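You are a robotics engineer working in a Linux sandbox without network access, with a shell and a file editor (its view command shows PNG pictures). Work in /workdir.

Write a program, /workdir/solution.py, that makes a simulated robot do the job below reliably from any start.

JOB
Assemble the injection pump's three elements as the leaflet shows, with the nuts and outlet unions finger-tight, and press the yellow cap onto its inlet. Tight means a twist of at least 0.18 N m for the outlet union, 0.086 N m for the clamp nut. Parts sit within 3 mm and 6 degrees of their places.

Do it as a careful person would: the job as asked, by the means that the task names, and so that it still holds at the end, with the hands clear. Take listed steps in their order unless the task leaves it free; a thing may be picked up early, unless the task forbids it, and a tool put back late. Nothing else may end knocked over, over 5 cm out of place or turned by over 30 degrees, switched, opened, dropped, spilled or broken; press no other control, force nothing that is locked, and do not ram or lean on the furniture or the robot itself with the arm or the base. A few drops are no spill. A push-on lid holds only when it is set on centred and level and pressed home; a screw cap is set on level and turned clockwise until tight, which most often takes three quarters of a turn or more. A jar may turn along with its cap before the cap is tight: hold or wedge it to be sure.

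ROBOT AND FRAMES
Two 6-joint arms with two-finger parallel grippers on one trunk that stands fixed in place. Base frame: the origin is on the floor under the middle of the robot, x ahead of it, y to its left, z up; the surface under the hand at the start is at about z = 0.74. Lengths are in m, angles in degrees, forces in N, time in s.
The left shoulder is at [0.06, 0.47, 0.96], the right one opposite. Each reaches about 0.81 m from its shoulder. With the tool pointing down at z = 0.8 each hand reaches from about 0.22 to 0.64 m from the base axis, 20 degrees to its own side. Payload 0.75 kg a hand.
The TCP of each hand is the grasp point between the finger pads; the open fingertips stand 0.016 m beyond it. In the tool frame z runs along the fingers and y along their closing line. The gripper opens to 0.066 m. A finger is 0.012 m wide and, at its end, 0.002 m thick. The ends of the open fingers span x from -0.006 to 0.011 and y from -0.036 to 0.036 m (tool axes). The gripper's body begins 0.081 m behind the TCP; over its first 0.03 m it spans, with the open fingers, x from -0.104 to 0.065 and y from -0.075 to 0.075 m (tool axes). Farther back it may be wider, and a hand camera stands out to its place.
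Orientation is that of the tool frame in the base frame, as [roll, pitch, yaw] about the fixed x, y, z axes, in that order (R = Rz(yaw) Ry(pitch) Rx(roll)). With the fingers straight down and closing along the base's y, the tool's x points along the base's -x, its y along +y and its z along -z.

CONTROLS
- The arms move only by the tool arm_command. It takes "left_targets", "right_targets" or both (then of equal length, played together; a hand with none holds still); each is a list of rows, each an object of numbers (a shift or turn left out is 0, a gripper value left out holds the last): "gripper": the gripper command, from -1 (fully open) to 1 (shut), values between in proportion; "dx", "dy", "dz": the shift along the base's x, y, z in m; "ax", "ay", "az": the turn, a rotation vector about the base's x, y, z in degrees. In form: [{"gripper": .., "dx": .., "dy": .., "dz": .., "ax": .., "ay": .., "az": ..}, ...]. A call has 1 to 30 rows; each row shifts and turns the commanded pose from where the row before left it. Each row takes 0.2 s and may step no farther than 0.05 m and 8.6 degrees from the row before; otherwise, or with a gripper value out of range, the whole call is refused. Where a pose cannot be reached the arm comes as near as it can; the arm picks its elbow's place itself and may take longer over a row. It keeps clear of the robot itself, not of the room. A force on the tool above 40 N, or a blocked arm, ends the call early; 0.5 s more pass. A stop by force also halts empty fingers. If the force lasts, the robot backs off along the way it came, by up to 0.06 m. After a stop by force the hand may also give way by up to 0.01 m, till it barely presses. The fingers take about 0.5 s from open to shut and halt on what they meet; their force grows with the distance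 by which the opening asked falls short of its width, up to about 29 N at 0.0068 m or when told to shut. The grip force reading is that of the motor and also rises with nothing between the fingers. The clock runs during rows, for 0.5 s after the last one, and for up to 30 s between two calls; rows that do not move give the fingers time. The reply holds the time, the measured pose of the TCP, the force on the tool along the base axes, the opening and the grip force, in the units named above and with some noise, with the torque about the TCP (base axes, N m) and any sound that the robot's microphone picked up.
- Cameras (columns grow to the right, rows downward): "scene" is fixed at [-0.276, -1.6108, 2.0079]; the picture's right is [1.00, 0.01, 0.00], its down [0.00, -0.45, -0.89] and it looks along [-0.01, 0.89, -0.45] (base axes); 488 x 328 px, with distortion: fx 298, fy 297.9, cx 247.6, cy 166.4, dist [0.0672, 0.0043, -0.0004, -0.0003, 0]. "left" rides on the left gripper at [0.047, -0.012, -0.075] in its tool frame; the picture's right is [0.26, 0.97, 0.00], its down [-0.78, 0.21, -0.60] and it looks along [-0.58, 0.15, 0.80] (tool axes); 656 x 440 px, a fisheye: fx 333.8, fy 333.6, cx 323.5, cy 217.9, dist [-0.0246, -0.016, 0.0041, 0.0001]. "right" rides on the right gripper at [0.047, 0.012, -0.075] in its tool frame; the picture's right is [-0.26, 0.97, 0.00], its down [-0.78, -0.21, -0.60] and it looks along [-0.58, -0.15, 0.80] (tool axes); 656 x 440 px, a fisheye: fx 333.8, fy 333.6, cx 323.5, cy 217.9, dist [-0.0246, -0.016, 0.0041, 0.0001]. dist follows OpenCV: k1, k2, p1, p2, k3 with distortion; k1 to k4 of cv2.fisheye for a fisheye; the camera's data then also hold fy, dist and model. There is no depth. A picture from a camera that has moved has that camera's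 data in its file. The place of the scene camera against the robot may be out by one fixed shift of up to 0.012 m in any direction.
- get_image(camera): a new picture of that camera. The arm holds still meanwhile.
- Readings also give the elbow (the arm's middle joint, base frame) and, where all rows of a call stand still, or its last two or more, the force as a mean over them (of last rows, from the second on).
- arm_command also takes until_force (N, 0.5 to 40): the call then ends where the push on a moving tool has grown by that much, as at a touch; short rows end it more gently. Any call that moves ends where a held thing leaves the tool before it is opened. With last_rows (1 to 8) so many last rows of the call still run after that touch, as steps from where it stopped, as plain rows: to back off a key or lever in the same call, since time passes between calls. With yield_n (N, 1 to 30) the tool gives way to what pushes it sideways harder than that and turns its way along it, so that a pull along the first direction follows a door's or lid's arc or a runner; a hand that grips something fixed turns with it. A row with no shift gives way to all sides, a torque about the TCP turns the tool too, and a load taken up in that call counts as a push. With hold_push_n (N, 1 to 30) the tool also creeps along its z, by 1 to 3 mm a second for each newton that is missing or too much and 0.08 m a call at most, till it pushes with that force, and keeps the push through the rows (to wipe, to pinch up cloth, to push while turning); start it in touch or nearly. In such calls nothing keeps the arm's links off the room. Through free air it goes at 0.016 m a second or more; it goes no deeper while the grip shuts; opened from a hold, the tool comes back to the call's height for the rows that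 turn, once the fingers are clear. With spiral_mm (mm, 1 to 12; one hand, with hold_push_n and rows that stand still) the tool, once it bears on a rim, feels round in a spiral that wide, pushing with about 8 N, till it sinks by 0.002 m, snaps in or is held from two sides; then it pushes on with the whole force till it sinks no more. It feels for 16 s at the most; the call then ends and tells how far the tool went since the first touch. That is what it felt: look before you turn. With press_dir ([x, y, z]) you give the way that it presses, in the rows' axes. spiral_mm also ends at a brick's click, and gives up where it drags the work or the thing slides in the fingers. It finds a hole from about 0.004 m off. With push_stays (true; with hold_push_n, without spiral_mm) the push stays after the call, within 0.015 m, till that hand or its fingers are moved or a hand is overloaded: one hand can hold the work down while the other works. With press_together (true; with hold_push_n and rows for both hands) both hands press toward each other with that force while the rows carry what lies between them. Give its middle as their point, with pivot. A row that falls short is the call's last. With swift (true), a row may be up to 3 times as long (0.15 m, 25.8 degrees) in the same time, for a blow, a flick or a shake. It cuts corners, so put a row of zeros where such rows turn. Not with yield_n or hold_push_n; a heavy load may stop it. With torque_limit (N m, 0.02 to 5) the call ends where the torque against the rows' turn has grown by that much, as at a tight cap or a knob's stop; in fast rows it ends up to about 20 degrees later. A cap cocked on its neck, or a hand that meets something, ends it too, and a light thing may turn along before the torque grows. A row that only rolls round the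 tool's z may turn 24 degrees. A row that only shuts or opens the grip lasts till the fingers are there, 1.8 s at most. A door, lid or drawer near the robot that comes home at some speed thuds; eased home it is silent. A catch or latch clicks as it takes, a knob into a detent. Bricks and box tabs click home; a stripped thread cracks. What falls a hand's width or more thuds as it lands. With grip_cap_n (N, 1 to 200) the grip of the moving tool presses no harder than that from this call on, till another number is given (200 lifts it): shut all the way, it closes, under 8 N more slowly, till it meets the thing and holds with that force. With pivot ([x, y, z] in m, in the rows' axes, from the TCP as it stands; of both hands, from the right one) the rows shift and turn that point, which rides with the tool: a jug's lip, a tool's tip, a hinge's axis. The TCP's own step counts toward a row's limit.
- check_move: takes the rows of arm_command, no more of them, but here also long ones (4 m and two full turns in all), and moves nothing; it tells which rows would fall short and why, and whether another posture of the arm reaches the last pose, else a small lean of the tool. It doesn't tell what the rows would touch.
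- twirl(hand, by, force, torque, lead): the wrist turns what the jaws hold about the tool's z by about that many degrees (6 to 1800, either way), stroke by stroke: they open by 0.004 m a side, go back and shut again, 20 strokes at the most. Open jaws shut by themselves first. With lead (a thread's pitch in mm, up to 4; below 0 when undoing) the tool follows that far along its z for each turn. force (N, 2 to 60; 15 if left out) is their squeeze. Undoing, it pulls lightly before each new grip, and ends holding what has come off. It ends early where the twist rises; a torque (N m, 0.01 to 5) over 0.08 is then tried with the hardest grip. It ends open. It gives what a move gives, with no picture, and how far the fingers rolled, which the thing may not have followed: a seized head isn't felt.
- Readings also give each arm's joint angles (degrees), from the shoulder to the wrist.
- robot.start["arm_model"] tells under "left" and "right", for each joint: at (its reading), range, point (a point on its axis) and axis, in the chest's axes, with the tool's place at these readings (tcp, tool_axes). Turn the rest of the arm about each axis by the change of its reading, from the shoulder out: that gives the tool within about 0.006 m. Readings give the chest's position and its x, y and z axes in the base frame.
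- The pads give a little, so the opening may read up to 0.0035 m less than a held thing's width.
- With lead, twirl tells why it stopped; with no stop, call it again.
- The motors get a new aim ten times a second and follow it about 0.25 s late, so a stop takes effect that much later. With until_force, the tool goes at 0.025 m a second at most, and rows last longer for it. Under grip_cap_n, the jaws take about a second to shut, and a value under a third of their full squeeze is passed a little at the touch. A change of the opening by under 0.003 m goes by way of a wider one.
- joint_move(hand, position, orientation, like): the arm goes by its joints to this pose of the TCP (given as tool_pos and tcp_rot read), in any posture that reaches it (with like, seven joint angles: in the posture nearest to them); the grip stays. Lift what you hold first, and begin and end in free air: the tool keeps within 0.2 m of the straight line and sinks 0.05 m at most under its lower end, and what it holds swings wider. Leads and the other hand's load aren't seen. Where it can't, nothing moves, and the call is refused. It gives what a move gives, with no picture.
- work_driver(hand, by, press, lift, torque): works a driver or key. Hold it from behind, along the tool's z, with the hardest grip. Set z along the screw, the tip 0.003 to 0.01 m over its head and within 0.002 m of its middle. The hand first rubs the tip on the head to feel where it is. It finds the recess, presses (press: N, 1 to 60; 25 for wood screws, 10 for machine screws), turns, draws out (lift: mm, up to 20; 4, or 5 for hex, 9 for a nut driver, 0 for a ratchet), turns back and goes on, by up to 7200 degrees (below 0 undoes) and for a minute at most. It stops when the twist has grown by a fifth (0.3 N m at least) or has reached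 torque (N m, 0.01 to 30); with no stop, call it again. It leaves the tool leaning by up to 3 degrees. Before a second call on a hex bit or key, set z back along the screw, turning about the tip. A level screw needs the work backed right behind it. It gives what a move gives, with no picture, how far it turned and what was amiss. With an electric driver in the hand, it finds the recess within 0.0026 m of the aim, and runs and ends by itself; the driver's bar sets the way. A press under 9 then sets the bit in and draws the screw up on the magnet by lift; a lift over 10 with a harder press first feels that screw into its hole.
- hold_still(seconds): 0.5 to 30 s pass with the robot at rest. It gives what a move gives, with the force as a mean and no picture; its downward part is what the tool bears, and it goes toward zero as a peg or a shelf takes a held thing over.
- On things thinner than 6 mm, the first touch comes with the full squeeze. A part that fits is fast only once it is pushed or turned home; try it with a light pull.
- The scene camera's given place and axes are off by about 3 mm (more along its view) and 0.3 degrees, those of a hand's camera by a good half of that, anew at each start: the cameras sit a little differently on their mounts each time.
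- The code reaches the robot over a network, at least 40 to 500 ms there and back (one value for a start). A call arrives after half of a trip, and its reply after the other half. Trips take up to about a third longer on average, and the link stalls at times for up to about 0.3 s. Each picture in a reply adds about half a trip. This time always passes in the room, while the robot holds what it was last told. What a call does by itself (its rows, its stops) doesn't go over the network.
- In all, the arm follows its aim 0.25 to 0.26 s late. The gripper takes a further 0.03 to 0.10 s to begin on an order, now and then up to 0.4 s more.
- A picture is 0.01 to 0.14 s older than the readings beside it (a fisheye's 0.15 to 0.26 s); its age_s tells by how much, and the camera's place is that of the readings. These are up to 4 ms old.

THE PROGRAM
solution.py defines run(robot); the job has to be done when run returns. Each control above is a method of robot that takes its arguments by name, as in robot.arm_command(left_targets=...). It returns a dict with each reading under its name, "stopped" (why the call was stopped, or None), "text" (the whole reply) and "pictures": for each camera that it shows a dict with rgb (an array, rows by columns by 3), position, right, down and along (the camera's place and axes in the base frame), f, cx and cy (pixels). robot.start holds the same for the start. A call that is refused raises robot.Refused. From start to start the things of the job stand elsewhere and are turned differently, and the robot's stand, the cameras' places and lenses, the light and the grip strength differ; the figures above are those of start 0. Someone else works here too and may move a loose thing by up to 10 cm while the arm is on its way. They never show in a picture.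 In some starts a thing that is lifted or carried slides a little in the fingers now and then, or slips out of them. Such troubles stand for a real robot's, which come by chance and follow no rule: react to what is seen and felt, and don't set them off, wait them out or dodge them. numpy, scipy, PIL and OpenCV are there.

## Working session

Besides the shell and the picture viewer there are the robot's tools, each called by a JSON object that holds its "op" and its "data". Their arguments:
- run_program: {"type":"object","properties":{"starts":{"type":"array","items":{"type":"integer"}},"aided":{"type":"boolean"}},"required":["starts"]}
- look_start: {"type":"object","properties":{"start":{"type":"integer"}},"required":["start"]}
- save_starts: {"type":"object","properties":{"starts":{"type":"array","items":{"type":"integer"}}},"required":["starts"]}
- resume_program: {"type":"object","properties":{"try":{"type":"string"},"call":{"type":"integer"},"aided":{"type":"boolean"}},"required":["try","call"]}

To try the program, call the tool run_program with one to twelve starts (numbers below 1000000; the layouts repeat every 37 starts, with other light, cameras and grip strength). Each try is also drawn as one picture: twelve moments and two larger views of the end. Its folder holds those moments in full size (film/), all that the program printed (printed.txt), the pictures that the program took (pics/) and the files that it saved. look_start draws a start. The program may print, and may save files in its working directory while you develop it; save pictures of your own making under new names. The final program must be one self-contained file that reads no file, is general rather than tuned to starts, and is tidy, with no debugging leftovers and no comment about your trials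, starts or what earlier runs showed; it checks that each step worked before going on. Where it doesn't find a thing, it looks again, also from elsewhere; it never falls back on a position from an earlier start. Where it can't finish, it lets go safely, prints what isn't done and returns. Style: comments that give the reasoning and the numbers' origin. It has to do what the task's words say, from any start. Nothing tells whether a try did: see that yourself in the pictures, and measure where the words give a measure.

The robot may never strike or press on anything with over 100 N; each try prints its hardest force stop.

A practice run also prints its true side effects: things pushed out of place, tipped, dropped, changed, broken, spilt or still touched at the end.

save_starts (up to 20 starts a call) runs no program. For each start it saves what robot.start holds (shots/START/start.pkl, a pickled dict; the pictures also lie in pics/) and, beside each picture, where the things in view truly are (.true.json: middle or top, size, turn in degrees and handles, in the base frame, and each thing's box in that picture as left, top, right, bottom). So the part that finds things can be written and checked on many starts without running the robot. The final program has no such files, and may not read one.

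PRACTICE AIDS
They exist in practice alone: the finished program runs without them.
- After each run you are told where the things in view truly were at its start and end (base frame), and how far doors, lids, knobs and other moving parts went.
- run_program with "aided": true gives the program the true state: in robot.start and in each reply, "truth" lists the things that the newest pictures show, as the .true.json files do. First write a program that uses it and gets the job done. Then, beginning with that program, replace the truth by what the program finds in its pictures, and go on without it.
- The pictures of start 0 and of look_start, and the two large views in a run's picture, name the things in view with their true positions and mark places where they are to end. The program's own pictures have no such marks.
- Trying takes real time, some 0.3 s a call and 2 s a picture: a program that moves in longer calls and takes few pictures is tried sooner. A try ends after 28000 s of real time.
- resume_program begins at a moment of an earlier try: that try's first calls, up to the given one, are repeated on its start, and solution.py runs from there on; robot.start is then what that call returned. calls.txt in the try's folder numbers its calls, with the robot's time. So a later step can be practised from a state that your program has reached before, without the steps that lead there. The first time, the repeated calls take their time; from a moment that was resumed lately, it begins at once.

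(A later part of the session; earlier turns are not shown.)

```bash
cd /workdir && cat src/55_plan.py src/60_handle.py
```

```text
# ---------------------------------------------------------------- choosing how to grip

SPARE = 14 * MM         # how much wider than a part the jaws open
STAND_OFF = 65 * MM     # from here the camera sees a part whole, just below the fingertips
STROKE = 60 * DEG       # from one pair of a hexagon's flats to the next
SPINS = np.arange(36) * 10 * DEG

# grip: the tool's pose in the part's frame. width: the part's between the pads. goal: its pose when put down.
Plan = collections.namedtuple('Plan', 'merit arm part grip width goal')


def best(plans):
    """The plan of the highest merit, or one with no arm if none will do."""
    return max([Plan(-np.inf, *[None] * 5), *plans], key=lambda plan: plan.merit)


def backed(tool, distance):
    return tool @ pose((0, 0, -distance))


def heading_of(tool):
    return np.arctan2(-tool[0, 1], tool[1, 1])


def grips(kind, anyhow):
    """Ways to grip a part: tool pose, width, and turns of that round the part, each with what speaks against it.

    To be fitted, a part is held near its top with the camera underneath, and a hexagon by its flats.
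    Just to be moved or stood up, it may be held anyhow."""
    if kind is PLATE:
        # Across the plate near its middle, or its weight would swing it. The hand leans along it, and to fit
        # it also to the side, which keeps the shoulder off its stop. On the bare table it has to grip high.
        ways = itertools.product((-6, -10, -14), (0, 5.5), (50, 46, 54), (10, 6, 14))
        for offset, height, lean, side in [(0, 5.5, lean, 0) for lean in range(0, 51, 10)] if anyhow else ways:
            grip = pose(np.array([0, offset, height]) * MM, rot_y(-side * DEG) @ leaning(90 * DEG, lean * DEG))
            against = (abs(offset + 6) + height + abs(lean - 50) + abs(side - 10)) / 3 * (not anyhow)
            yield grip @ pose(-PAD), kind.width, [(0, against), (np.pi, against)]
        # By the web between two holes, for which it may lie farther off.
        for offset, lean in itertools.product((-25, 25), range(-10, 61, 10)) if anyhow else ():
            grip = pose(np.array([0, offset, 5.5]) * MM, leaning(0, lean * DEG))
            yield grip @ pose(-PAD), 18 * MM, [(0, 0), (np.pi, 0)]
        return
    for rank, (height, width) in enumerate(kind.holds if anyhow else kind.holds[:1]):
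        leans = range(15, 56, 5)
        if anyhow:      # from the end that the hold is nearer to, or from the side
            leans = [-90, -70, *range(-50, 65, 5), 75, 90] if height > 0.4 * kind.height else range(125, 181, 10)
        askew = np.abs(wrap(SPINS, STROKE)) / DEG * (kind.period == STROKE and width == kind.width)
        for lean in leans:
            # The steeper the camera looks down, the better it sees into holes.
            against = min(abs(lean - 15) / 15, 2.5) - 1 + 2 * rank + askew / 5
            spins = [pair for pair, off in zip(zip(SPINS, against), askew) if anyhow or off < 1]
            yield pose(height * UP, leaning(0, lean * DEG)) @ pose(-PAD), width, spins


class Planner(Bench):
    """Rates ways to pick a part up and put it down."""

    def clearance(self, tools, opening, but=()):
        points = gripper_points(round(opening, 3))
        floor = TABLE - 5 * MM * (points[:, 2] > 0)       # only the fingertips may brush the table
        return room(np.array([apply(tool, points) for tool in tools]), self.bodies(*but), 8 * MM, floor).min()

    def rate(self, arm, tool, width, but, rise=45 * MM, sweep=0, slide=None):
        """Merit of a grip, with the ways there and away, and with a sweep round the part's axis or a slide.

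        It is the room for the gripper in mm, up to 8, less something for a stretched or twisted arm
        and for each time that such a grip has failed."""
        if tool[2, 2] > -np.cos(65 * DEG) or not comfortable(arm.joints_for(tool)):
            return -np.inf
        pad = pose(apply(tool, PAD))
        away = -STAND_OFF * tool[:3, 2] if slide is None else slide
        tools = [tool, pose(away / 3) @ tool, pose(away) @ tool, lifted(tool, rise)]
        tools += [pad @ spun(share * sweep) @ inverse(pad) @ tool for share in (-0.5, -0.25, 0.25, 0.5) if sweep]
        joints = list(itertools.takewhile(comfortable, map(arm.joints_for, tools)))
        if len(joints) < len(tools):
            return -np.inf
        elbow, wrist = np.min(joints, 0)[[2, 4]] / DEG
        twist = abs(wrap(heading_of(tool) - bearing(arm.hand, tool[:3, 3]))) / DEG
        failures = sum(arm is other and np.abs(gap(tool, old) / np.repeat([10 * MM, 15 * DEG], 3)).max() < 1
                       for other, old in self.misses)
        return (self.clearance(tools, width + SPARE, but) / MM - 3 * failures
                + min(elbow - 50, 0) / 5 + min(wrist - 30, 0) / 8 - min(twist, 80) / 40)

    def plan(self, arm, part, holds, goals, drawback, **way):
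        """The best way for an arm to take a part to one of the goals, turned about its own axis as need be."""
        options = []
        for grip, width, spins in holds:
            puts = [(self.rate(arm, goal @ grip, width, [part], **way), goal) for goal in goals]
            puts = [(put, goal) for put, goal in puts if put > -3]
            for spin, against in spins if puts else ():
                pick = self.rate(arm, part.pose @ spun(spin) @ grip, width, [part])
                options += [Plan(min(pick, put) + (pick + put) / 4 - against - drawback(goal @ spun(-spin)),
                                 arm, part, spun(spin) @ grip, width, goal @ spun(-spin))
                            for put, goal in puts if pick > -3]
        return best(options)

    def plan_fitting(self, parts, place):
        """The best way to take one of these parts straight to a place on the pump."""
        def drawback(goal):
            return np.inf if place.kind.keyed and abs(wrap(yaw_of(inverse(home) @ goal), np.pi)) > DEG else 0

        home = self.pump @ lifted(place.pose, 0 if place.pitch else place.stop)
        goals = [home @ spun(spin) for spin in (SPINS[::18] if place.kind is PLATE else SPINS)]
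        return best(self.plan(arm, part, grips(place.kind, False), goals, drawback,
                              rise=place.entry + 12 * MM, sweep=STROKE * bool(place.pitch))
                    for arm in self.arms.values() for part in parts)

    def free_spot(self, part):
        """A bare spot in the middle of the table, where both arms reach well."""
        def clearance(spot):
            points = apply(pose(spot + 10 * MM * UP, self.pump[:3, :3]), part.kind.points * [1, 1, 0])
            return room(points, self.bodies(part), 70 * MM, floor=0)

        return max((np.array([x, y, TABLE]) for y in (0.02, -0.02, 0.06, -0.07, 0.11, -0.12) for x in (0.38, 0.35)),
                   key=clearance)

    def rests(self, part, on_side, spin=0):
        """Poses in which a part can be put down: upright, and perhaps on its side with this spin's heading down.

        The plate has its rack instead, where the fingers can reach below it."""
        kind, spot, stances = part.kind, self.free_spot(part), [np.eye(4)]
        if on_side and kind is not PLATE:
            stances.append(kind.stances[1] @ spun(-90 * DEG - spin))
        return ([pose(spot, self.pump[:3, :3] @ rot_z(yaw)) @ pose(Part(kind, stance).middle * (UP - 1)) @ stance
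                 for stance in stances for yaw in SPINS[::2]]
                + [rack.pose @ spun(half) for rack in self.layout if rack.kind is kind is PLATE for half in (0, np.pi)])

    def disorder(self, part, spot):
        """How far a part is from handy. That is upright at this spot and turned as on the pump, or on its rack.

        On its side, it best lies with its foot pointing away from the robot."""
        if any(rack.kind is part.kind is PLATE and np.linalg.norm(rack.middle - part.middle) < 3 * MM
               for rack in self.layout):
            return -4
        away = 4 * (np.linalg.norm((part.middle - spot)[:2]) > 40 * MM)
        if part.stands:
            return away + part.kind.keyed * abs(wrap(yaw_of(inverse(self.pump) @ part.pose), np.pi)) / (15 * DEG)
        return away + 16 + 4 * part.pose[0, 2] + 12 * (tilt_of(part.pose) > 135 * DEG)

    def plan_shift(self, part):
        """The best way to make a part handier. It may take a step on its side to get upright."""
        def drawback(goal):
            disorder = self.disorder(Part(part.kind, goal), spot)
            return disorder if disorder < present - 1 else np.inf

        spot = self.free_spot(part)
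        present = np.inf if part.pose[2, 3] > self.pump[2, 3] - 50 * MM else self.disorder(part, spot)
        goals = self.rests(part, on_side=not part.stands) if present > 1 else []
        return best(self.plan(arm, part, grips(part.kind, True), goals, drawback) for arm in self.arms.values())

    def handiness(self, part, placed):
        """The merit of the best grip on a part if it had this pose, and nothing loose were in the way."""
        return max(self.rate(arm, placed @ spun(spin) @ grip, width, self.loose) for arm in self.arms.values()
                   for grip, width, spins in grips(part.kind, not part.stands) for spin, _ in spins)

    def way_out(self, part):
        """The shortest slide over the bare table to where a part can be gripped well, or None."""
        points = apply(part.pose, part.kind.points)
        lengths = np.arange(25, 90, 15) * MM if points[:, 2].min() < TABLE + 3 * MM else ()
        for length in lengths:
            slides = [length * rot_z(heading)[:, 0] for heading in SPINS[::2]]
            merits = [room(np.linspace(points, points + slide, 5)[1:], self.bodies(part), 4 * MM, 0).min() > 3 * MM
                      and self.handiness(part, pose(slide) @ part.pose) for slide in slides]
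            if max(merits) > 5:
                return slides[np.argmax(merits)]

    def plan_raking(self, start, slide):
        """The best way to hold a long part by its top and draw its foot along a slide, at a slant if need be."""
        plans, turns = [], [turn(slant * DEG * rot_z(way)[:, 0]) for slant in (20, 35) for way in SPINS[::3]]
        for rake in (part for part in self.loose if part.kind in (BARREL, UNION)):
            holds = [hold for hold in grips(rake.kind, True) if apply(hold[0], PAD)[2] > 50 * MM][::2]
            goals = [pose(start, axes) @ spun(spin) for axes in [np.eye(3), *turns] for spin in SPINS]
            free = room(np.array([apply(goal, rake.kind.points) for goal in goals]), self.bodies(rake), 3 * MM)
            goals = list(itertools.compress(goals, free > 2 * MM))
            plans += [self.plan(arm, rake, holds, goals, lambda goal: 3 * tilt_of(goal), slide=slide)
                      for arm in self.arms.values()]
        return best(plans)


# ---------------------------------------------------------------- picking a part up and putting it in

class Place:
    """Where a part belongs, in the pump's frame. Given in mm, kept in m.

    entry: the height above its home at which it can first touch something.
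    stop: the height at which it is let go, or at which its thread takes.
    twist: the torque in N m that counts as tight."""

    def __init__(self, kind, x, y, z, entry, stop, pitch=0, twist=0):
        self.kind, self.pose = kind, pose(np.array([x, y, z]) * MM)
        self.entry, self.stop, self.pitch, self.twist = entry * MM, stop * MM, pitch * MM, twist
        self.name = kind.name + (' at y = %d mm' % y if kind.count > 1 else '')

    def is_home(self, placed):
        """Whether a part with this pose is well within the 3 mm and 6 degrees that the task allows."""
        return (np.linalg.norm(placed[:3, 3] - self.pose[:3, 3]) < 2.8 * MM and tilt_of(placed) < 5 * DEG
                and abs(wrap(yaw_of(placed), np.pi)) * self.kind.keyed < 5 * DEG)


class Hands(Planner):
    """The moves that handle one part."""

    def inspect(self, view, part):
        """Measure a loose part anew from close up. Since it was last seen, it may have been moved."""
        kind, ways = part.kind, view.camera[:3, :2].T
        starts = [start @ spun(angle) for angle in kind.turns for start in around(part.pose, ways * 3.5 * MM)]
        fit = measure(view, kind, starts, part.prior(), self.bodies(part))
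        note('inspect', gap(fit.pose, part.pose) * U6, fit.match, fit.count, Truth(view, kind, fit.pose, self))
        if not fit.sure(0.45, 15):
            self.loose.remove(part)
            self.refuted.append(part)
            raise Trouble('the %s is no longer where it was' % kind.name)
        for rack in self.layout:
            rack.pose = fit.pose if rack.pose is part.pose else rack.pose
        part.pose = fit.pose

    def fetch(self, plan):
        """Pick a part up. Gives the plan for the rest of its way."""
        arm, part, kind = self.use(plan.arm.hand), plan.part, plan.part.kind
        note('fetch', arm.hand, kind.name, plan.merit, np.arccos(-plan.grip[2, 2]) / DEG, heading_of(plan.goal @ plan.grip) / DEG, tilt_of(part.pose) / DEG, tilt_of(plan.goal) / DEG)
        self.focus = part.middle
        self.misses.append((arm, part.pose @ plan.grip))        # until the jaws have the part
        self.travel(arm, backed(part.pose @ plan.grip, STAND_OFF), plan.width + SPARE)
        self.inspect(arm.look(), part)
        tool = part.pose @ plan.grip
        arm.glide(lifted(tool, 1 * MM), 7 * MM)
        arm.hone(tool, PAD, 1.2 * MM, 1.5 * MM)
        arm.rest()
        arm.jaws(0)
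        note('closed', arm.width / MM, gap(arm.tool, tool) * U6)
        self.loose.remove(part)
        if not 0.5 < arm.width / plan.width < 1.5:
            self.refuted.append(part)
            raise Trouble('the jaws did not close on the %s as they should' % kind.name)
        self.misses.pop()
        # The jaws have centred it, and turned a hexagon to lie flat on them.
        held = inverse(arm.tool) @ part.pose
        held[1, 3] -= apply(held, apply(plan.grip, PAD))[1]
        turned = spun(wrap(heading_of(plan.grip), STROKE) * (kind.period == STROKE and plan.width == kind.width))
        arm.held = Part(kind, held @ turned)
        arm.glide(lifted(arm.tool, 40 * MM), 4 * MM)
        self.in_hand(arm, arm.look())
        return plan._replace(goal=plan.goal @ turned)

    def in_hand(self, arm, view):
        """Measure the held part. It can slide down between the pads; a heavy one can do so far, and swing."""
        kind, expected = arm.held.kind, arm.tool @ arm.held.pose
        across, pad = arm.tool[:3, 1], apply(arm.tool, PAD)
        ahead = np.cross(across, UP) / np.linalg.norm(np.cross(across, UP))
        axes = np.c_[ahead, across, np.cross(ahead, across)]
        prior = about(np.diag(1 / np.array([1 * MM, 0.25 * MM, 1.5 * MM, 1 * DEG, 2 * DEG, 2 * DEG]) ** 2),
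                      axes, pad - expected[:3, 3])

        def starts(slides, swings=(0,), spins=(0,)):
            return [pose(pad + axes[:, 2] * slide * MM, turn(across * swing * DEG)) @ pose(-pad) @ expected @ spun(spin)
                    for spin in spins for swing in swings for slide in slides]

        whole = View(view.picture, view.camera)     # the part lies in front of the fingers
        fit = measure(whole, kind, starts((0, -2, 2, -4, 4, -6, -8)), prior)
        if fit.match < 0.5 and kind.mass > 0.1:
            wider = (starts(range(-10, -24, -2)) + starts((0, -3), spins=kind.turns[1:])
                     + starts((0, -3, -6), swings=sorted(range(-30, 31, 4), key=abs)))
            fit = best_fit([whole], kind.shape, wider, prior, fit=fit)
        note('in hand', gap(fit.pose, expected) * U6, fit.match, fit.count, Truth(view, kind, fit.pose, self))
        if fit.sure(0.38, 15):
            arm.held.pose = inverse(arm.tool) @ fit.pose
        return whole

    def carry(self, arm, tool):
        """Take the held part to a pose over the pump.

        A barrel or union would bounce far, so it goes low and by the open front, where it stays within reach."""
        front = pose(-0.125 * self.pump[:3, 3] * (1 - UP) / np.linalg.norm(self.pump[:2, 3])) @ tool
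        drops = np.arange((front @ arm.held.pose)[2, 3] - TABLE - 45 * MM, 0, -15 * MM)
        for porch in (lifted(front, -drop) for drop in drops if arm.held.kind in (BARREL, UNION)):
            if all(map(comfortable, map(arm.joints_for, (porch, front)))) and self.room_along(arm, [porch], arm.width) > 20 * MM:
                self.travel(arm, porch)
                self.travel(arm, front)
                break
        self.travel(arm, tool)

    def pump_in(self, view, part):
        """The pump's pose as this picture has it, which cancels what is left of the arm's errors here."""
        fit = Fit([view], self.assembly, self.pump, firm(1.5 * MM, 0.15 * DEG), [(part.kind.shape, part.pose)],
                  reaches=(6, 4, 3, 2))
        note('pump', gap(fit.pose, self.pump) * U6, fit.match, fit.count)
        return fit.pose if fit.sure(0.4, 60) else self.pump

    def peer(self, arm, place, swing):
        """A picture of a place from some way off, from a direction swung out to the arm's side."""
        middle = apply(self.pump @ place.pose, (place.kind.height + place.entry / 2) * UP)
        heading = bearing(arm.hand, middle) - MIRROR[arm.hand] * swing
        return self.pictures(arm, [facing(middle, heading, 35 * DEG, 0, 0.235)])[0]

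    def gauge(self, arm, place, both):
        """Measure the held part, and give the pump's pose as this arm has to go by it.

        One camera tells depth poorly, so the other one may be asked as well. The plate needs that one
        alone, as it hides the pump from the hand that holds it."""
        kind, pump, views = place.kind, self.pump, []
        view = arm.look()
        whole = self.in_hand(arm, view)
        held = Part(kind, arm.tool @ arm.held.pose)
        if kind is not PLATE:
            pump, views = self.pump_in(view, held), [whole]
        if both or kind is PLATE:
            view = self.peer(self.other(arm), place, 15 * DEG)
            self.use(arm.hand)
            view.camera = pump @ inverse(self.pump_in(view, held)) @ view.camera
            for hull in finger_hulls(arm.width):
                view.cover(apply(inverse(view.camera) @ arm.tool, hull), 1)
            fit = best_fit(views + [view], kind.shape, around(held.pose, np.eye(3) * 2.5 * MM), firm(2 * MM, 1 * DEG),
                           [(self.assembly, pump)])
            note('watched', gap(fit.pose, held.pose) * U6, fit.match, fit.count)
            if fit.sure(0.4, 40):
                arm.held.pose = inverse(arm.tool) @ fit.pose
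        return pump

    def set_down(self, arm, goal):
        """Put the held part on the table or its rack. One put on its side may roll, and is looked for again."""
        part = Part(arm.held.kind, goal)
        self.focus = part.middle
        self.travel(arm, lifted(goal, 30 * MM) @ inverse(arm.held.pose))
        self.in_hand(arm, arm.look())
        tool = goal @ inverse(arm.held.pose)
        arm.glide(lifted(tool, 6 * MM), 6 * MM)
        arm.hone(lifted(tool, 5 * MM), PAD, 1.5 * MM, 3 * MM)
        arm.glide(lifted(tool, -2.5 * MM), 3 * MM)
        placed = arm.tool @ arm.held.pose
        note('down', gap(placed, goal) * U6)
        self.let_go(arm)
        if part.stands:
            self.loose.append(Part(part.kind, pose([*placed[:2, 3], goal[2, 3]], rot_z(yaw_of(placed)))))

    def put_away(self, arm):
        """Put the held part down as handily as the grip allows."""
        def merit(goal):
            return self.rate(arm, goal @ grip, arm.width, [part]) - self.disorder(Part(part.kind, goal), spot)

        part, grip, spot = arm.held, inverse(arm.held.pose), self.free_spot(arm.held)
        self.set_down(arm, max(self.rests(part, True, heading_of(grip)), key=merit))

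    def let_go(self, arm):
        arm.rest()
        arm.held = None
        arm.jaws(min(arm.width + SPARE, FULL_OPENING))
        arm.glide(backed(arm.tool, STAND_OFF))

    def sink(self, arm, place, home):
        """Go down in stages, so that a part caught on a rim bears a few newtons only, and rub it free."""
        def height():
            return (arm.tool @ arm.held.pose)[2, 3] - home[2, 3]

        def tool(level):
            return lifted(home, level) @ inverse(arm.held.pose)

        arm.hone(tool(place.entry + 4 * MM), arm.held.pose[:3, 3], 0.6 * MM, 2 * MM, place.kind.radius * place.kind.keyed)
        radii, goal, lowest = [1 * MM, 1.7 * MM, 2.4 * MM], place.entry + 1 * MM, place.stop - 2 * MM
        while goal > lowest:
            goal = max(goal - 11 * MM, lowest)
            arm.glide(tool(goal), 2.5 * MM)
            note('  at', goal / MM, gap(arm.tool @ arm.held.pose, home)[:5] * U6[:5])
            while height() > goal + 4.5 * MM:
                if not radii:
                    return False
                self.rub(arm, tool(max(goal - 1 * MM, height() - 6 * MM)), radii.pop(0))
                arm.glide(tool(goal - 1 * MM), 2.5 * MM)
                note('  rubbed', gap(arm.tool @ arm.held.pose, home)[:5] * U6[:5])
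        return True

    def rub(self, arm, tool, radius):
        """Move the held part round in a small circle, turning it a little to and fro."""
        foot = pose(apply(tool, arm.held.pose[:3, 3]))
        twist = min(radius / arm.held.kind.radius, 3 * DEG) * arm.held.kind.keyed
        moves = [pose(radius * rot_z(a)[:, 0], rot_z(twist * np.sin(2.5 * a))) for a in np.arange(12) * 45 * DEG]
        arm.follow(arm.path_for(foot @ move @ inverse(foot) @ tool for move in moves))

    def locate(self, view, place):
        """The best fit of the part anywhere between its entry and its home, with its pose in the pump's frame."""
        kind = place.kind
        pump = self.pump_in(view, Part(kind, self.pump @ place.pose))
        starts = [pump @ lifted(place.pose, height) @ spun(yaw) for height in np.arange(0, place.entry + 2 * MM, 2.5 * MM)
                  for yaw in kind.turns if height < 10 * MM or not (yaw and kind.keyed)]
        fit = measure(view, kind, starts, firm([1 * MM, 1 * MM, 1.5 * MM], 2 * DEG, 8 * DEG), [(self.assembly, pump)])
        note('locate', gap(inverse(pump) @ fit.pose, place.pose) * U6, fit.match, fit.count, Truth(view, kind, fit.pose, self))
        fit.pose = inverse(pump) @ fit.pose
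        return fit

    def swing(self, arm, placed, grip, first, last):
        """Joint angles that carry a grip round its part's axis, from one angle to another."""
        rows = 2 + int(abs(last - first) / (14 * DEG))
        shares = (eased(rows) + np.linspace(0, 1, rows + 1)[1:]) / 2
        return arm.path_for(placed @ spun(first + share * (last - first)) @ grip for share in shares)

    def run_down(self, plan, place, height, first):
        """Turn a nut or union down its thread, flat by flat. Tells whether it came tight.

        height: about how far it has to go. first: the angle at which the jaws now meet its flats.
        The arm leans too far to use its roll joint, so the whole hand swings round the thread. When the
        part stops, its corners force the jaws apart, which takes the full grip times the length of a flat:
        0.2 N m for the nut and 0.4 N m for the union, twice what is asked. For the last strokes the hand
        goes in thirds, so as to stop at the first sign of that."""
        arm, kind, last, lift = plan.arm, place.kind, -STROKE / 2, 0
        for _ in range(int(6 * height / place.pitch) + 20):
            placed, careful = lifted(plan.goal, max(height, 0) + lift), height < place.pitch / 2
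            arm.rest()
            back = self.swing(arm, placed, plan.grip, wrap(heading_of(arm.tool) - heading_of(placed @ plan.grip)), first)
            on = [] if careful else self.swing(arm, placed, plan.grip, first, last)
            # The jaws take three rows to open clear of the corners, and three to shut.
            arm.play([arm.aim] + arm.aims_for(back + back[-1:] * 3 + on),
                     [kind.width + 11 * MM] * (len(back) + 3) + [0] * (len(on) + 1), swift=True)
            width, high = arm.width, apply(arm.tool, PAD)[2] - apply(placed @ plan.grip, PAD)[2] + lift
            note('~', height / MM, arm.width / MM, arm.reply[arm.hand + '_torque'][2], high / MM, lift / MM, Truth(arm, kind, plan.goal, self))
            if not 0.85 < width / kind.width < 1.25:
                return False        # the jaws are not on the hexagon
            angles = np.linspace(first, last, 2 + int((first - last) / (21 * DEG)))
            for before, after in zip(angles, angles[1:]) if careful else ():
                arm.follow(self.swing(arm, placed, plan.grip, before, after))
                torque = arm.reply[arm.hand + '_torque'][2]
                note('   ~', arm.width / MM, torque)
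                # While the part turns freely, the width keeps within 0.3 mm and friction reads as under 0.2 N m.
                if arm.width > width + 0.45 * MM or torque > 0.2 + 1.2 * place.twist:
                    return True
                if arm.width < 0.85 * kind.width:
                    break
                width = min(width, arm.width)
            height -= place.pitch * (first - last) / (2 * np.pi)
            first, lift = STROKE / 2, np.clip(lift - 0.5 * high, -4 * MM, 4 * MM)
        return False
```

```bash
cd /workdir && cat src/70_job.py src/26_models.py
```

```text
# ---------------------------------------------------------------- the job

# The leaflet's order. The middle union goes first, while its neighbours are not yet in the way.
PLACES = ([Place(BARREL, 0, y, -36, entry=36, stop=0) for y in ELEMENTS]
          + [Place(PLATE, 0, 0, 7, entry=23, stop=7)]
          + [Place(NUT, 0, y, 13, entry=16, stop=7.6, pitch=1.25, twist=0.086) for y in STUDS]
          + [Place(SEAT, 0, y, 11, entry=13, stop=5) for y in ELEMENTS]
          + [Place(VALVE, 0, y, 19, entry=14, stop=2) for y in ELEMENTS]
          + [Place(SPRING, 0, y, 40, entry=6, stop=0) for y in ELEMENTS[::-1]]
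          + [Place(UNION, 0, y, 17, entry=41, stop=6, pitch=1.5, twist=0.18) for y in (0, -50, 50)]
          + [Place(CAP, *INLET, -15, entry=13, stop=5)])


class Job(Hands):
    def __init__(self, robot):
        super().__init__(robot)
        self.begun = None       # the plan by which a part may have been left at the present place

    def bring(self, place):
        """Pick up a part for a place with an arm that can put it there. Gives the plan followed."""
        for _ in range(6):
            if self.missing() != self.unfound or not any(part.kind is place.kind for part in self.loose):
                self.hunt()
            parts = [part for part in self.loose if part.kind is place.kind]
            if not parts:
                raise Trouble('no %s was found' % place.kind.name)
            plan = self.plan_fitting(parts, place)
            note('plan', plan.merit)
            # With less than about 2 mm of room, it is worth moving the part or a neighbour first.
            shift = self.detour(parts, place, plan) if plan.merit < 2 else None
            if shift:
                self.set_down(shift.arm, self.fetch(shift).goal)
            elif plan.arm:
                return self.fetch(plan)
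            elif not any(map(self.rake, parts)):
                break
        raise Trouble('no %s can be gripped' % place.kind.name)

    def detour(self, parts, place, plan):
        """A plan to make one of these parts handier, or else to clear a neighbour away. None if neither helps."""
        def distance(other):
            return min(np.linalg.norm(other.middle - part.middle) for part in parts)

        shift = best(map(self.plan_shift, parts))
        if shift.arm and (not plan.arm or shift.merit > max(plan.merit, 0)):
            return shift
        for other in sorted((other for other in self.loose if other not in parts), key=distance)[:3]:
            self.loose.remove(other)
            without = best([self.plan_fitting(parts, place), *map(self.plan_shift, parts)])
            self.loose.append(other)
            shift = self.plan_shift(other) if without.merit > plan.merit + 2 else best([])
            if shift.merit > max(plan.merit, 0):
                return shift

    def rake(self, part):
        """Push a part that no hand can get at to a better spot, with a long part. Tells whether there is a way."""
        slide = self.way_out(part)
        if slide is None:
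            return False
        # The rake's foot, 22 mm wide, comes down a little behind the part and passes just over the table.
        run_up = unit(slide) * (((part.middle - apply(part.pose, part.kind.points)) @ unit(slide)).max() + 16 * MM)
        slide = slide + unit(slide) * 10 * MM
        plan = self.plan_raking((part.middle - run_up) * (1 - UP) + (TABLE + 13 * MM) * UP, slide)
        note('rake', part.kind.name, part.middle / MM, slide / MM, plan.merit)
        if plan.merit < 0:
            return False
        arm, start = plan.arm, self.fetch(plan).goal
        self.travel(arm, lifted(start, 40 * MM) @ inverse(arm.held.pose))
        self.in_hand(arm, arm.look())
        tool = start @ inverse(arm.held.pose)
        arm.glide(tool, 6 * MM)
        arm.hone(tool, arm.held.pose[:3, 3], 1.5 * MM, 3 * MM)
        self.loose.remove(part)
        arm.glide(pose(slide) @ tool, 4 * MM)
        arm.glide(lifted(arm.tool, 40 * MM), 6 * MM)
        self.put_away(arm)
        self.focus = part.middle + slide
        self.hunt()
        return True

    def rake_out(self):
        """While there are long parts to do it with, rake out what stands too far behind the pump."""
        for _ in range(4):
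            behind = [part for part in self.loose if 0 < (part.middle - self.pump[:3, 3])[0]
                      and abs((part.middle - self.pump[:3, 3])[1]) < 0.19]
            if not any(self.handiness(part, part.pose) < 1 and self.rake(part) for part in behind):
                break

    def insert(self, plan, place):
        """Lower the held part to its stop."""
        def tool(height):
            return lifted(home, height) @ inverse(arm.held.pose)

        arm, turned = plan.arm, spun(yaw_of(inverse(self.pump) @ plan.goal))
        home = self.pump @ place.pose @ turned
        self.focus = home[:3, 3]
        self.carry(arm, tool(place.entry + 30 * MM))
        for again in range(3):
            arm.glide(tool(place.entry + 8 * MM), 7 * MM)
            home = self.gauge(arm, place, both=again) @ place.pose @ turned
            lowest = tool(place.stop)
            if self.clearance([lowest], arm.width) < -4 * MM or not comfortable(arm.joints_for(lowest), 5 * DEG):
                raise Trouble('the %s sits badly in the jaws' % place.kind.name)
            self.begun, arm.heard = plan._replace(goal=home), ''
            if self.sink(arm, place, home):
                return
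        raise Trouble('the %s does not go in' % place.kind.name)

    def fasten(self, plan, place):
        """Fasten the part that is held at its stop, and let go. Tells whether it is fast."""
        arm, fast = plan.arm, True
        if place.pitch:
            # Half a stroke with a light push starts the thread.
            start = lifted(plan.goal, place.stop - 3 * MM)
            arm.follow(arm.path_for(start @ spun(-share * STROKE / 2) @ inverse(arm.held.pose) for share in eased(8)))
            arm.held = None
            fast = self.run_down(plan, place, place.stop - place.pitch / 12, STROKE / 2)
        for force in (4, 8, 12, 16) if place.kind is CAP else ():
            if 'snap' not in arm.heard:
                arm.press(force)
                note('pressed', force, arm.heard)
        self.let_go(arm)
        return arm.heard.rfind('snap') > arm.heard.rfind('pop') if place.kind is CAP else fast

    def sightings(self, arm, place):
        """What is seen at a place: first from where the hand has let go, then from farther off."""
        if place.kind is not PLATE:
            yield self.locate(arm.look(), place)
        for swing in (-15, 15):
            yield self.locate(self.peer(arm, place, swing * DEG), place)

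    def examine(self, arm, place, fast):
        """The pose of the part at a place, or None if it is not there."""
        kind, fits = place.kind, []
        # The black barrel and the glossy union show faint edges. What came tight or snapped on was also felt.
        clear = 0.44 if kind in (BARREL, UNION) or fast and kind in (NUT, CAP) else 0.55
        for fit in self.sightings(arm, place):
            if fit.sure(clear, 35) and (not fast or place.is_home(fit.pose)):
                return fit.pose
            fits += [fit] * fit.sure(0.38, 35)
        fit = max(fits, key=lambda fit: fit.match, default=None)
        if fit and fit.match < clear:
            # So faint a likeness counts only if the part is nowhere on the table.
            self.hunt()
            if kind not in self.missing():
                return None
            print('%s: seen only faintly' % place.name)
        return fit.pose if fit else None

    def settle(self, plan, place, fast):
        """See that the part at a place is home. One on its thread is turned on; any other is loose again."""
        kind = place.kind
        for _ in range(3):
            seen = self.examine(self.use(plan.arm.hand), place, fast)
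            if seen is None:
                self.begun = None
                raise Trouble('the %s is not in its place' % kind.name)
            if fast and place.is_home(seen):
                return self.record(place, Part(kind, place.pose @ spun(yaw_of(seen) * (not kind.keyed))))
            height = seen[2, 3] - place.pose[2, 3]
            if not place.pitch or height > place.stop + 3 * MM:
                self.loose.append(Part(kind, self.pump @ pose(seen[:3, 3], rot_z(yaw_of(seen)))))
                raise Trouble('the %s does not sit right' % kind.name)
            arm, height = self.use(plan.arm.hand), np.clip(height, 0, place.stop)
            tool = lifted(plan.goal, height) @ plan.grip
            self.travel(arm, backed(tool, STAND_OFF), kind.width + SPARE)
            arm.glide(tool, 7 * MM)
            first = wrap(yaw_of(inverse(plan.goal) @ self.pump @ seen), STROKE)
            fast = self.run_down(plan, place, height - 1 * MM, first)       # the height seen may be 1 mm out
            self.let_go(arm)
        raise Trouble('the %s does not come tight' % kind.name)

    def attempt(self, place):
        fast = not place.pitch and place.kind is not CAP
        if not self.built and not self.begun:
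            self.rake_out()
        if not (self.begun and place.kind in self.missing()):
            self.insert(self.bring(place), place)
            fast = self.fasten(self.begun, place)
        self.settle(self.begun, place, fast)

    def withdraw(self, arm):
        """Get a hand away from whatever it was at, with its part if it still has that."""
        held, arm.held = arm.held, None
        if held:
            arm.jaws(0)
        if held and arm.width > EMPTY:
            arm.held = held
        else:
            self.focus = apply(arm.tool, PAD) if held else self.focus
            arm.jaws(arm.opening or min(arm.width + SPARE, FULL_OPENING))
        away = lifted(arm.tool, 50 * MM) if arm.held else backed(arm.tool, 40 * MM)
        if comfortable(arm.joints_for(away), 8 * DEG) and away[2, 3] < TABLE + 0.3:
            arm.glide(away, 4 * MM)
        if arm.held:
            self.in_hand(arm, arm.look())

    def clear_hands(self):
        """After trouble: withdraw, and put down what is still held."""
        for arm in self.arms.values():
            if not arm.parked:
                self.withdraw(arm)
        for arm in self.arms.values():
            if arm.held:
                self.put_away(self.use(arm.hand))

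    def mount(self, place):
        """Try a place up to ten times, but not beyond the same trouble three times in a row."""
        self.begun, troubles = None, []
        while len(troubles) < 10 and troubles[-3:] != troubles[-1:] * 3 or not troubles:
            try:
                if troubles:
                    self.clear_hands()
                return self.attempt(place)
            except Trouble as trouble:
                troubles.append(str(trouble))
                print('%s: %s' % (place.name, trouble))
                note_trouble(self)
        raise Trouble('the %s could not be fitted' % place.name)

    def retire(self):
        """Put down what is held and take both hands away."""
        for _ in range(3):
            try:
                self.clear_hands()
                for arm in self.arms.values():
                    self.park(arm)
                return
            except Trouble as trouble:
                print('Clearing the hands: %s' % trouble)


def run(robot):
    job = Job(robot)
    try:
        job.survey()
        for place in PLACES:
            job.mount(place)
    except Trouble as trouble:
        print('Stopped: %s. Not done: %s.' % (trouble, ', '.join(place.name for place in PLACES if place not in job.built)))
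    job.retire()

# ---------------------------------------------------------------- the gripper, the pump and its parts

FULL_OPENING = 66 * MM
PAD = np.array([3.5, 0, 13]) * MM       # the middle of the fingertips, where they pinch
TABLE = 0.74
PLAIN = dict(rims=(False, False), sides=False)      # in the way, but with no sharp edges to go by
TRUNK = [Prism(0, 1000, corners=oblong(370, 1400), **PLAIN)]    # check_move lets the gripper come no nearer


def finger_edges(width):
    """The two long edges and the end of each finger's inner face, in the tool frame."""
    edges = [[(9.2, 3.8, 12.3), (13.9, 13.8, -10.9)], [(-3.4, 0.4, 11.4), (-20.5, 5.1, -36.3)],
             [(1.4, -0.1, 16.4), (6.1, 0, 16.7)]]
    return [Mark((np.array(edge) + [0, width / MM / 2, 0]) * [1, side, 1]) for edge in edges for side in (-1, 1)]


def finger_hulls(width):
    """Convex pieces of both fingers in the tool frame, as the hand cameras show them."""
    blade = [(x, y, 14.7) for x in (-1.2, 8.7) for y in (0.3, 1.6)]
    blade += [(18.5, 5.5, -33), (18.5, 24.5, -33), (-22, 6.5, -42), (-22, 27, -42)]
    blade += [(x, y, -58) for x in (-27, 18) for y in (8.2, 27)]
    knuckle = [(16.5 + 10 * np.cos(a), y, -48 + 10 * np.sin(a)) for a in np.arange(12) * np.pi / 6 for y in (7, 28)]
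    root = list(itertools.product((-22, 20), (8.5, 29), (-56, -82)))
    return [(np.array(piece) * MM + [0, width / 2, 0]) * [1, side, 1]
            for piece in (blade, knuckle, root) for side in (-1, 1)]


@functools.lru_cache
def gripper_points(opening):
    """Points all over the gripper's edges in the tool frame, to test for room."""
    boxes = [((-22, 22), (-75, 75), (-103, -78)),       # rail
             ((35, 66), (-28, 28), (-105, -72)),        # hand camera, on either hand
             ((-125, -40), (-25, 25), (-145, -92)),     # housing on the other side
             ((-42, 25), (-30, 30), (-200, -103))]      # wrist
    hulls = finger_hulls(opening) + [np.array(list(itertools.product(*box))) * MM for box in boxes]
    points = np.vstack([np.linspace(a, b, int(np.linalg.norm(b - a) / (7 * MM)) + 2)
                        for hull in hulls for a, b in itertools.combinations(hull, 2)])
    cells = points / np.where(points[:, 2:] > -25 * MM, 3 * MM, 12 * MM)
    return points[np.unique(np.round(cells), axis=0, return_index=True)[1]]


# The pump's frame lies in the middle of its top face, with y along the row of elements.
ELEMENTS = (-50, 0, 50)
STUDS = (-90, 90)
PUMP_HEIGHT = 124 * MM
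INLET = (-58, 72)
PUMP_BODY = [Prism(-124, -114, corners=oblong(146, 306), at=(-5.5, -17.5), **PLAIN),
             *[Prism(-114, -108, 19, at=bolt, **PLAIN) for bolt in itertools.product((-65.5, 54.5), (-159, 123))],
             Prism(-116, -8, corners=oblong(70, 208), **PLAIN),
             Prism(-116, -42, corners=oblong(86, 208), **PLAIN),
             Prism(-116, -14, corners=oblong(88, 55), at=(0, -131.5), **PLAIN),
             Prism(-95, -55, corners=oblong(50, 40), at=(-60, -22), **PLAIN),
             Prism(-100, -50, corners=oblong(50, 18), at=(0, 113), **PLAIN),
             Prism(-86, -64, corners=oblong(22, 24), at=(0, 134), **PLAIN)]
PUMP = [Prism(-20, 0, corners=oblong(63.1, 204.3, 5.3), holes=[(0, y, 25) for y in ELEMENTS],
              rims=(False, True), sides=False),
        *[Prism(0, 7.7, 17.7, at=(0, y)) for y in STUDS],
        *[Prism(7.7, 27.2, 7.6, at=(0, y)) for y in STUDS],
        *[Prism(0, 6, 5.8, at=(x, y), rims=(False, False)) for x in (-21, 21) for y in ELEMENTS],
        Mark([(-35.4, y, z) for y, z in ((47.5, -8.4), (-91.2, -8.4), (-91.2, -36.9), (47.5, -36.9), (47.5, -8.4))]),
        Mark([(-35.4, y, z) for y, z in ((13.1, -13.3), (-57.1, -13.3), (-57.1, -33.3), (13.1, -33.3), (13.1, -13.3))]),
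        Prism(-3, -2, 11.5, at=INLET, holes=[(0, 0, 5.5)], rims=(False, True), sides=False),
        Prism(-16.4, -3, 13.8, at=INLET, rims=(False, False)),
        Prism(-22, -16.4, corners=np.fliplr(hexagon(18.8))[::-1], at=INLET),
        Prism(-50, -22, 26, at=INLET, **PLAIN),
        *PUMP_BODY]


class Kind:
    """A kind of part: its shape, how it rests and where it is gripped. Given in mm and degrees.

    holds: heights above its foot at which the pads can hold it, each with its width there.
    look: ranges of its warmth and brightness, see tint.
    rest: the height of its foot above the table as it is laid out, upright and perhaps in a holder.
    falls: the tilts with which it can come to rest on the bare table, on its side first.
    period: the turn after which it looks the same; 0 if it is round.
    sign: what to look for while its turn is unknown."""

    def __init__(self, name, count, shape, holds, look, falls, rest=0, mass=0.02, period=0, holder=(), sign=None):
        self.name, self.count, self.shape, self.sign, self.holder = name, count, shape, sign or shape, list(holder)
        self.holds, self.look, self.mass, self.period = np.array(holds) * MM, np.array(look), mass, period * DEG
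        self.grip, self.width = self.holds[0]       # the hold by which it is fitted
        self.keyed = period == 180                  # whether its turn matters on the pump
        self.height = max(prism.high for prism in shape)
        # Turns from which to start fits, so that one is near enough. A long plate's turn is never in doubt.
        self.turns = wrap(np.arange(0, period * (self.height > 8 * MM) or 1, 20), period or 1) * DEG
        self.radius = max(prism.extent for prism in shape)
        self.points = np.vstack([points for prism in shape for z in (prism.low, prism.high)
                                 for points, _ in prism.rim(z, 4 * MM)])
        self.stances = [pose(rest * MM * UP)] + [self.stance(tilt * DEG) for tilt in falls]

    def stance(self, tilt):
        """Its pose when it rests on level zero with this tilt. A flat part rests on its long edge."""
        tilted = pose(axes=rot_x(tilt) if self.height > self.radius else rot_y(tilt))
        return lifted(tilted, -apply(tilted, self.points)[:, 2].min())


TOP, LOW, BARE = dict(rims=(False, True)), dict(rims=(True, False)), dict(rims=(False, False))
BARREL = Kind('barrel', 3, [Prism(0, 35, 22, **BARE),
                            Prism(35, 43, corners=lozenge(32, 15, 21), holes=[(x, 0, 6.8) for x in (-21, 21)]),
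                            Prism(43, 60, 30, holes=[(0, 0, 22.4)], **TOP)],
              holds=[(54, 30), (8, 22)], look=((-1, 0.5), (-3, -0.25)), falls=(82, 0, 180), rest=6, mass=0.22, period=180,
              holder=[Prism(-6, 24, corners=oblong(45, 58), **PLAIN)],
              sign=[Prism(0, 35, 22, **LOW), Prism(35, 43, 32, **PLAIN), Prism(43, 60, 30, holes=[(0, 0, 22.4)], **TOP)])
PLATE = Kind('clamp plate', 1, [Prism(0, 6, corners=oblong(43.5, 203.5, 7.4),
                                      holes=[(0, y, 33.6) for y in ELEMENTS] + [(0, y, 11) for y in STUDS])],
             holds=[(0, 44)], look=((-1, 2), (-1, 1)), falls=(0, 27), rest=16, mass=0.3, period=180,
             holder=[Prism(-16, -12, corners=oblong(36, 170), **PLAIN),
                     *[Prism(-12, -1, corners=oblong(36, 10), at=(0, y), **PLAIN) for y in (-72.5, 72.5)]],
             sign=[Prism(0, 6, 60, holes=[(0, 0, 33.6)], **TOP)])
NUT = Kind('clamp nut', 2, [Prism(0, 1.9, 18.3), Prism(1.9, 10.6, corners=hexagon(13.5), holes=[(0, 0, 8.8)])],
           holds=[(10.6, 13.5), (1, 18)], look=((-0.2, 0.35), (-0.4, 0.5)), falls=(104, 180), period=60)
SEAT = Kind('valve seat', 3, [Prism(0.3, 5.7, 21.7), Prism(5.7, 21.8, 14.7, holes=[(0, 0, 9.7)])],
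            holds=[(20, 15), (2, 22)], look=((-0.2, 0.35), (-0.4, 0.5)), falls=(102, 180))
VALVE = Kind('delivery valve', 3, [Prism(1.2, 14.2, 6.9, **LOW), Prism(14.2, 21, 11.1), Prism(21, 26.3, 6.1, **TOP)],
             holds=[(20.5, 12)], look=((-0.2, 0.55), (-0.4, 1)), falls=(79, 0), rest=6,
             holder=[Prism(-6, 10, corners=oblong(28, 36), **PLAIN)])
SPRING = Kind('delivery spring', 3, [Prism(0.7, 17.3, 10.7, holes=[(0, 0, 10)])],
              holds=[(15.5, 12)], look=((-0.2, 0.9), (-2, -0.35)), falls=(90, 0), rest=6)
# The spring from close up: four open coils between two flat ones.
COILS = Wire([rot_z(2 * np.pi * turns) @ [4.9, 0, np.interp(turns, (0, 1, 5, 6), (1, 1.5, 16.5, 17))]
              for turns in np.arange(0, 6, 0.05)])
UNION = Kind('outlet union', 3, [Prism(0.4, 8.3, 21.8, **LOW), Prism(8.3, 29.8, corners=hexagon(26)),
                                 Prism(29.8, 42.1, 21.8), Prism(42.1, 57, 13.4, **BARE),
                                 Prism(57, 58, 11.6, holes=[(0, 0, 2.5)], sides=False, **TOP)],
             holds=[(27.5, 26), (38.5, 22), (52, 14), (14, 26)], look=((0.45, 3), (-0.5, 1)), falls=(90, 180),
             mass=0.14, period=60)
CAP = Kind('dust cap', 1, [Prism(0.4, 15.6, 19.9)], holds=[(10, 20), (6, 20)], look=((0.45, 3), (0.05, 1)),
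           falls=(90, 180))
# In the order of search: what is found easily is kept out of the search for the rest.
KINDS = (BARREL, UNION, PLATE, CAP, SEAT, NUT, SPRING, VALVE)
```

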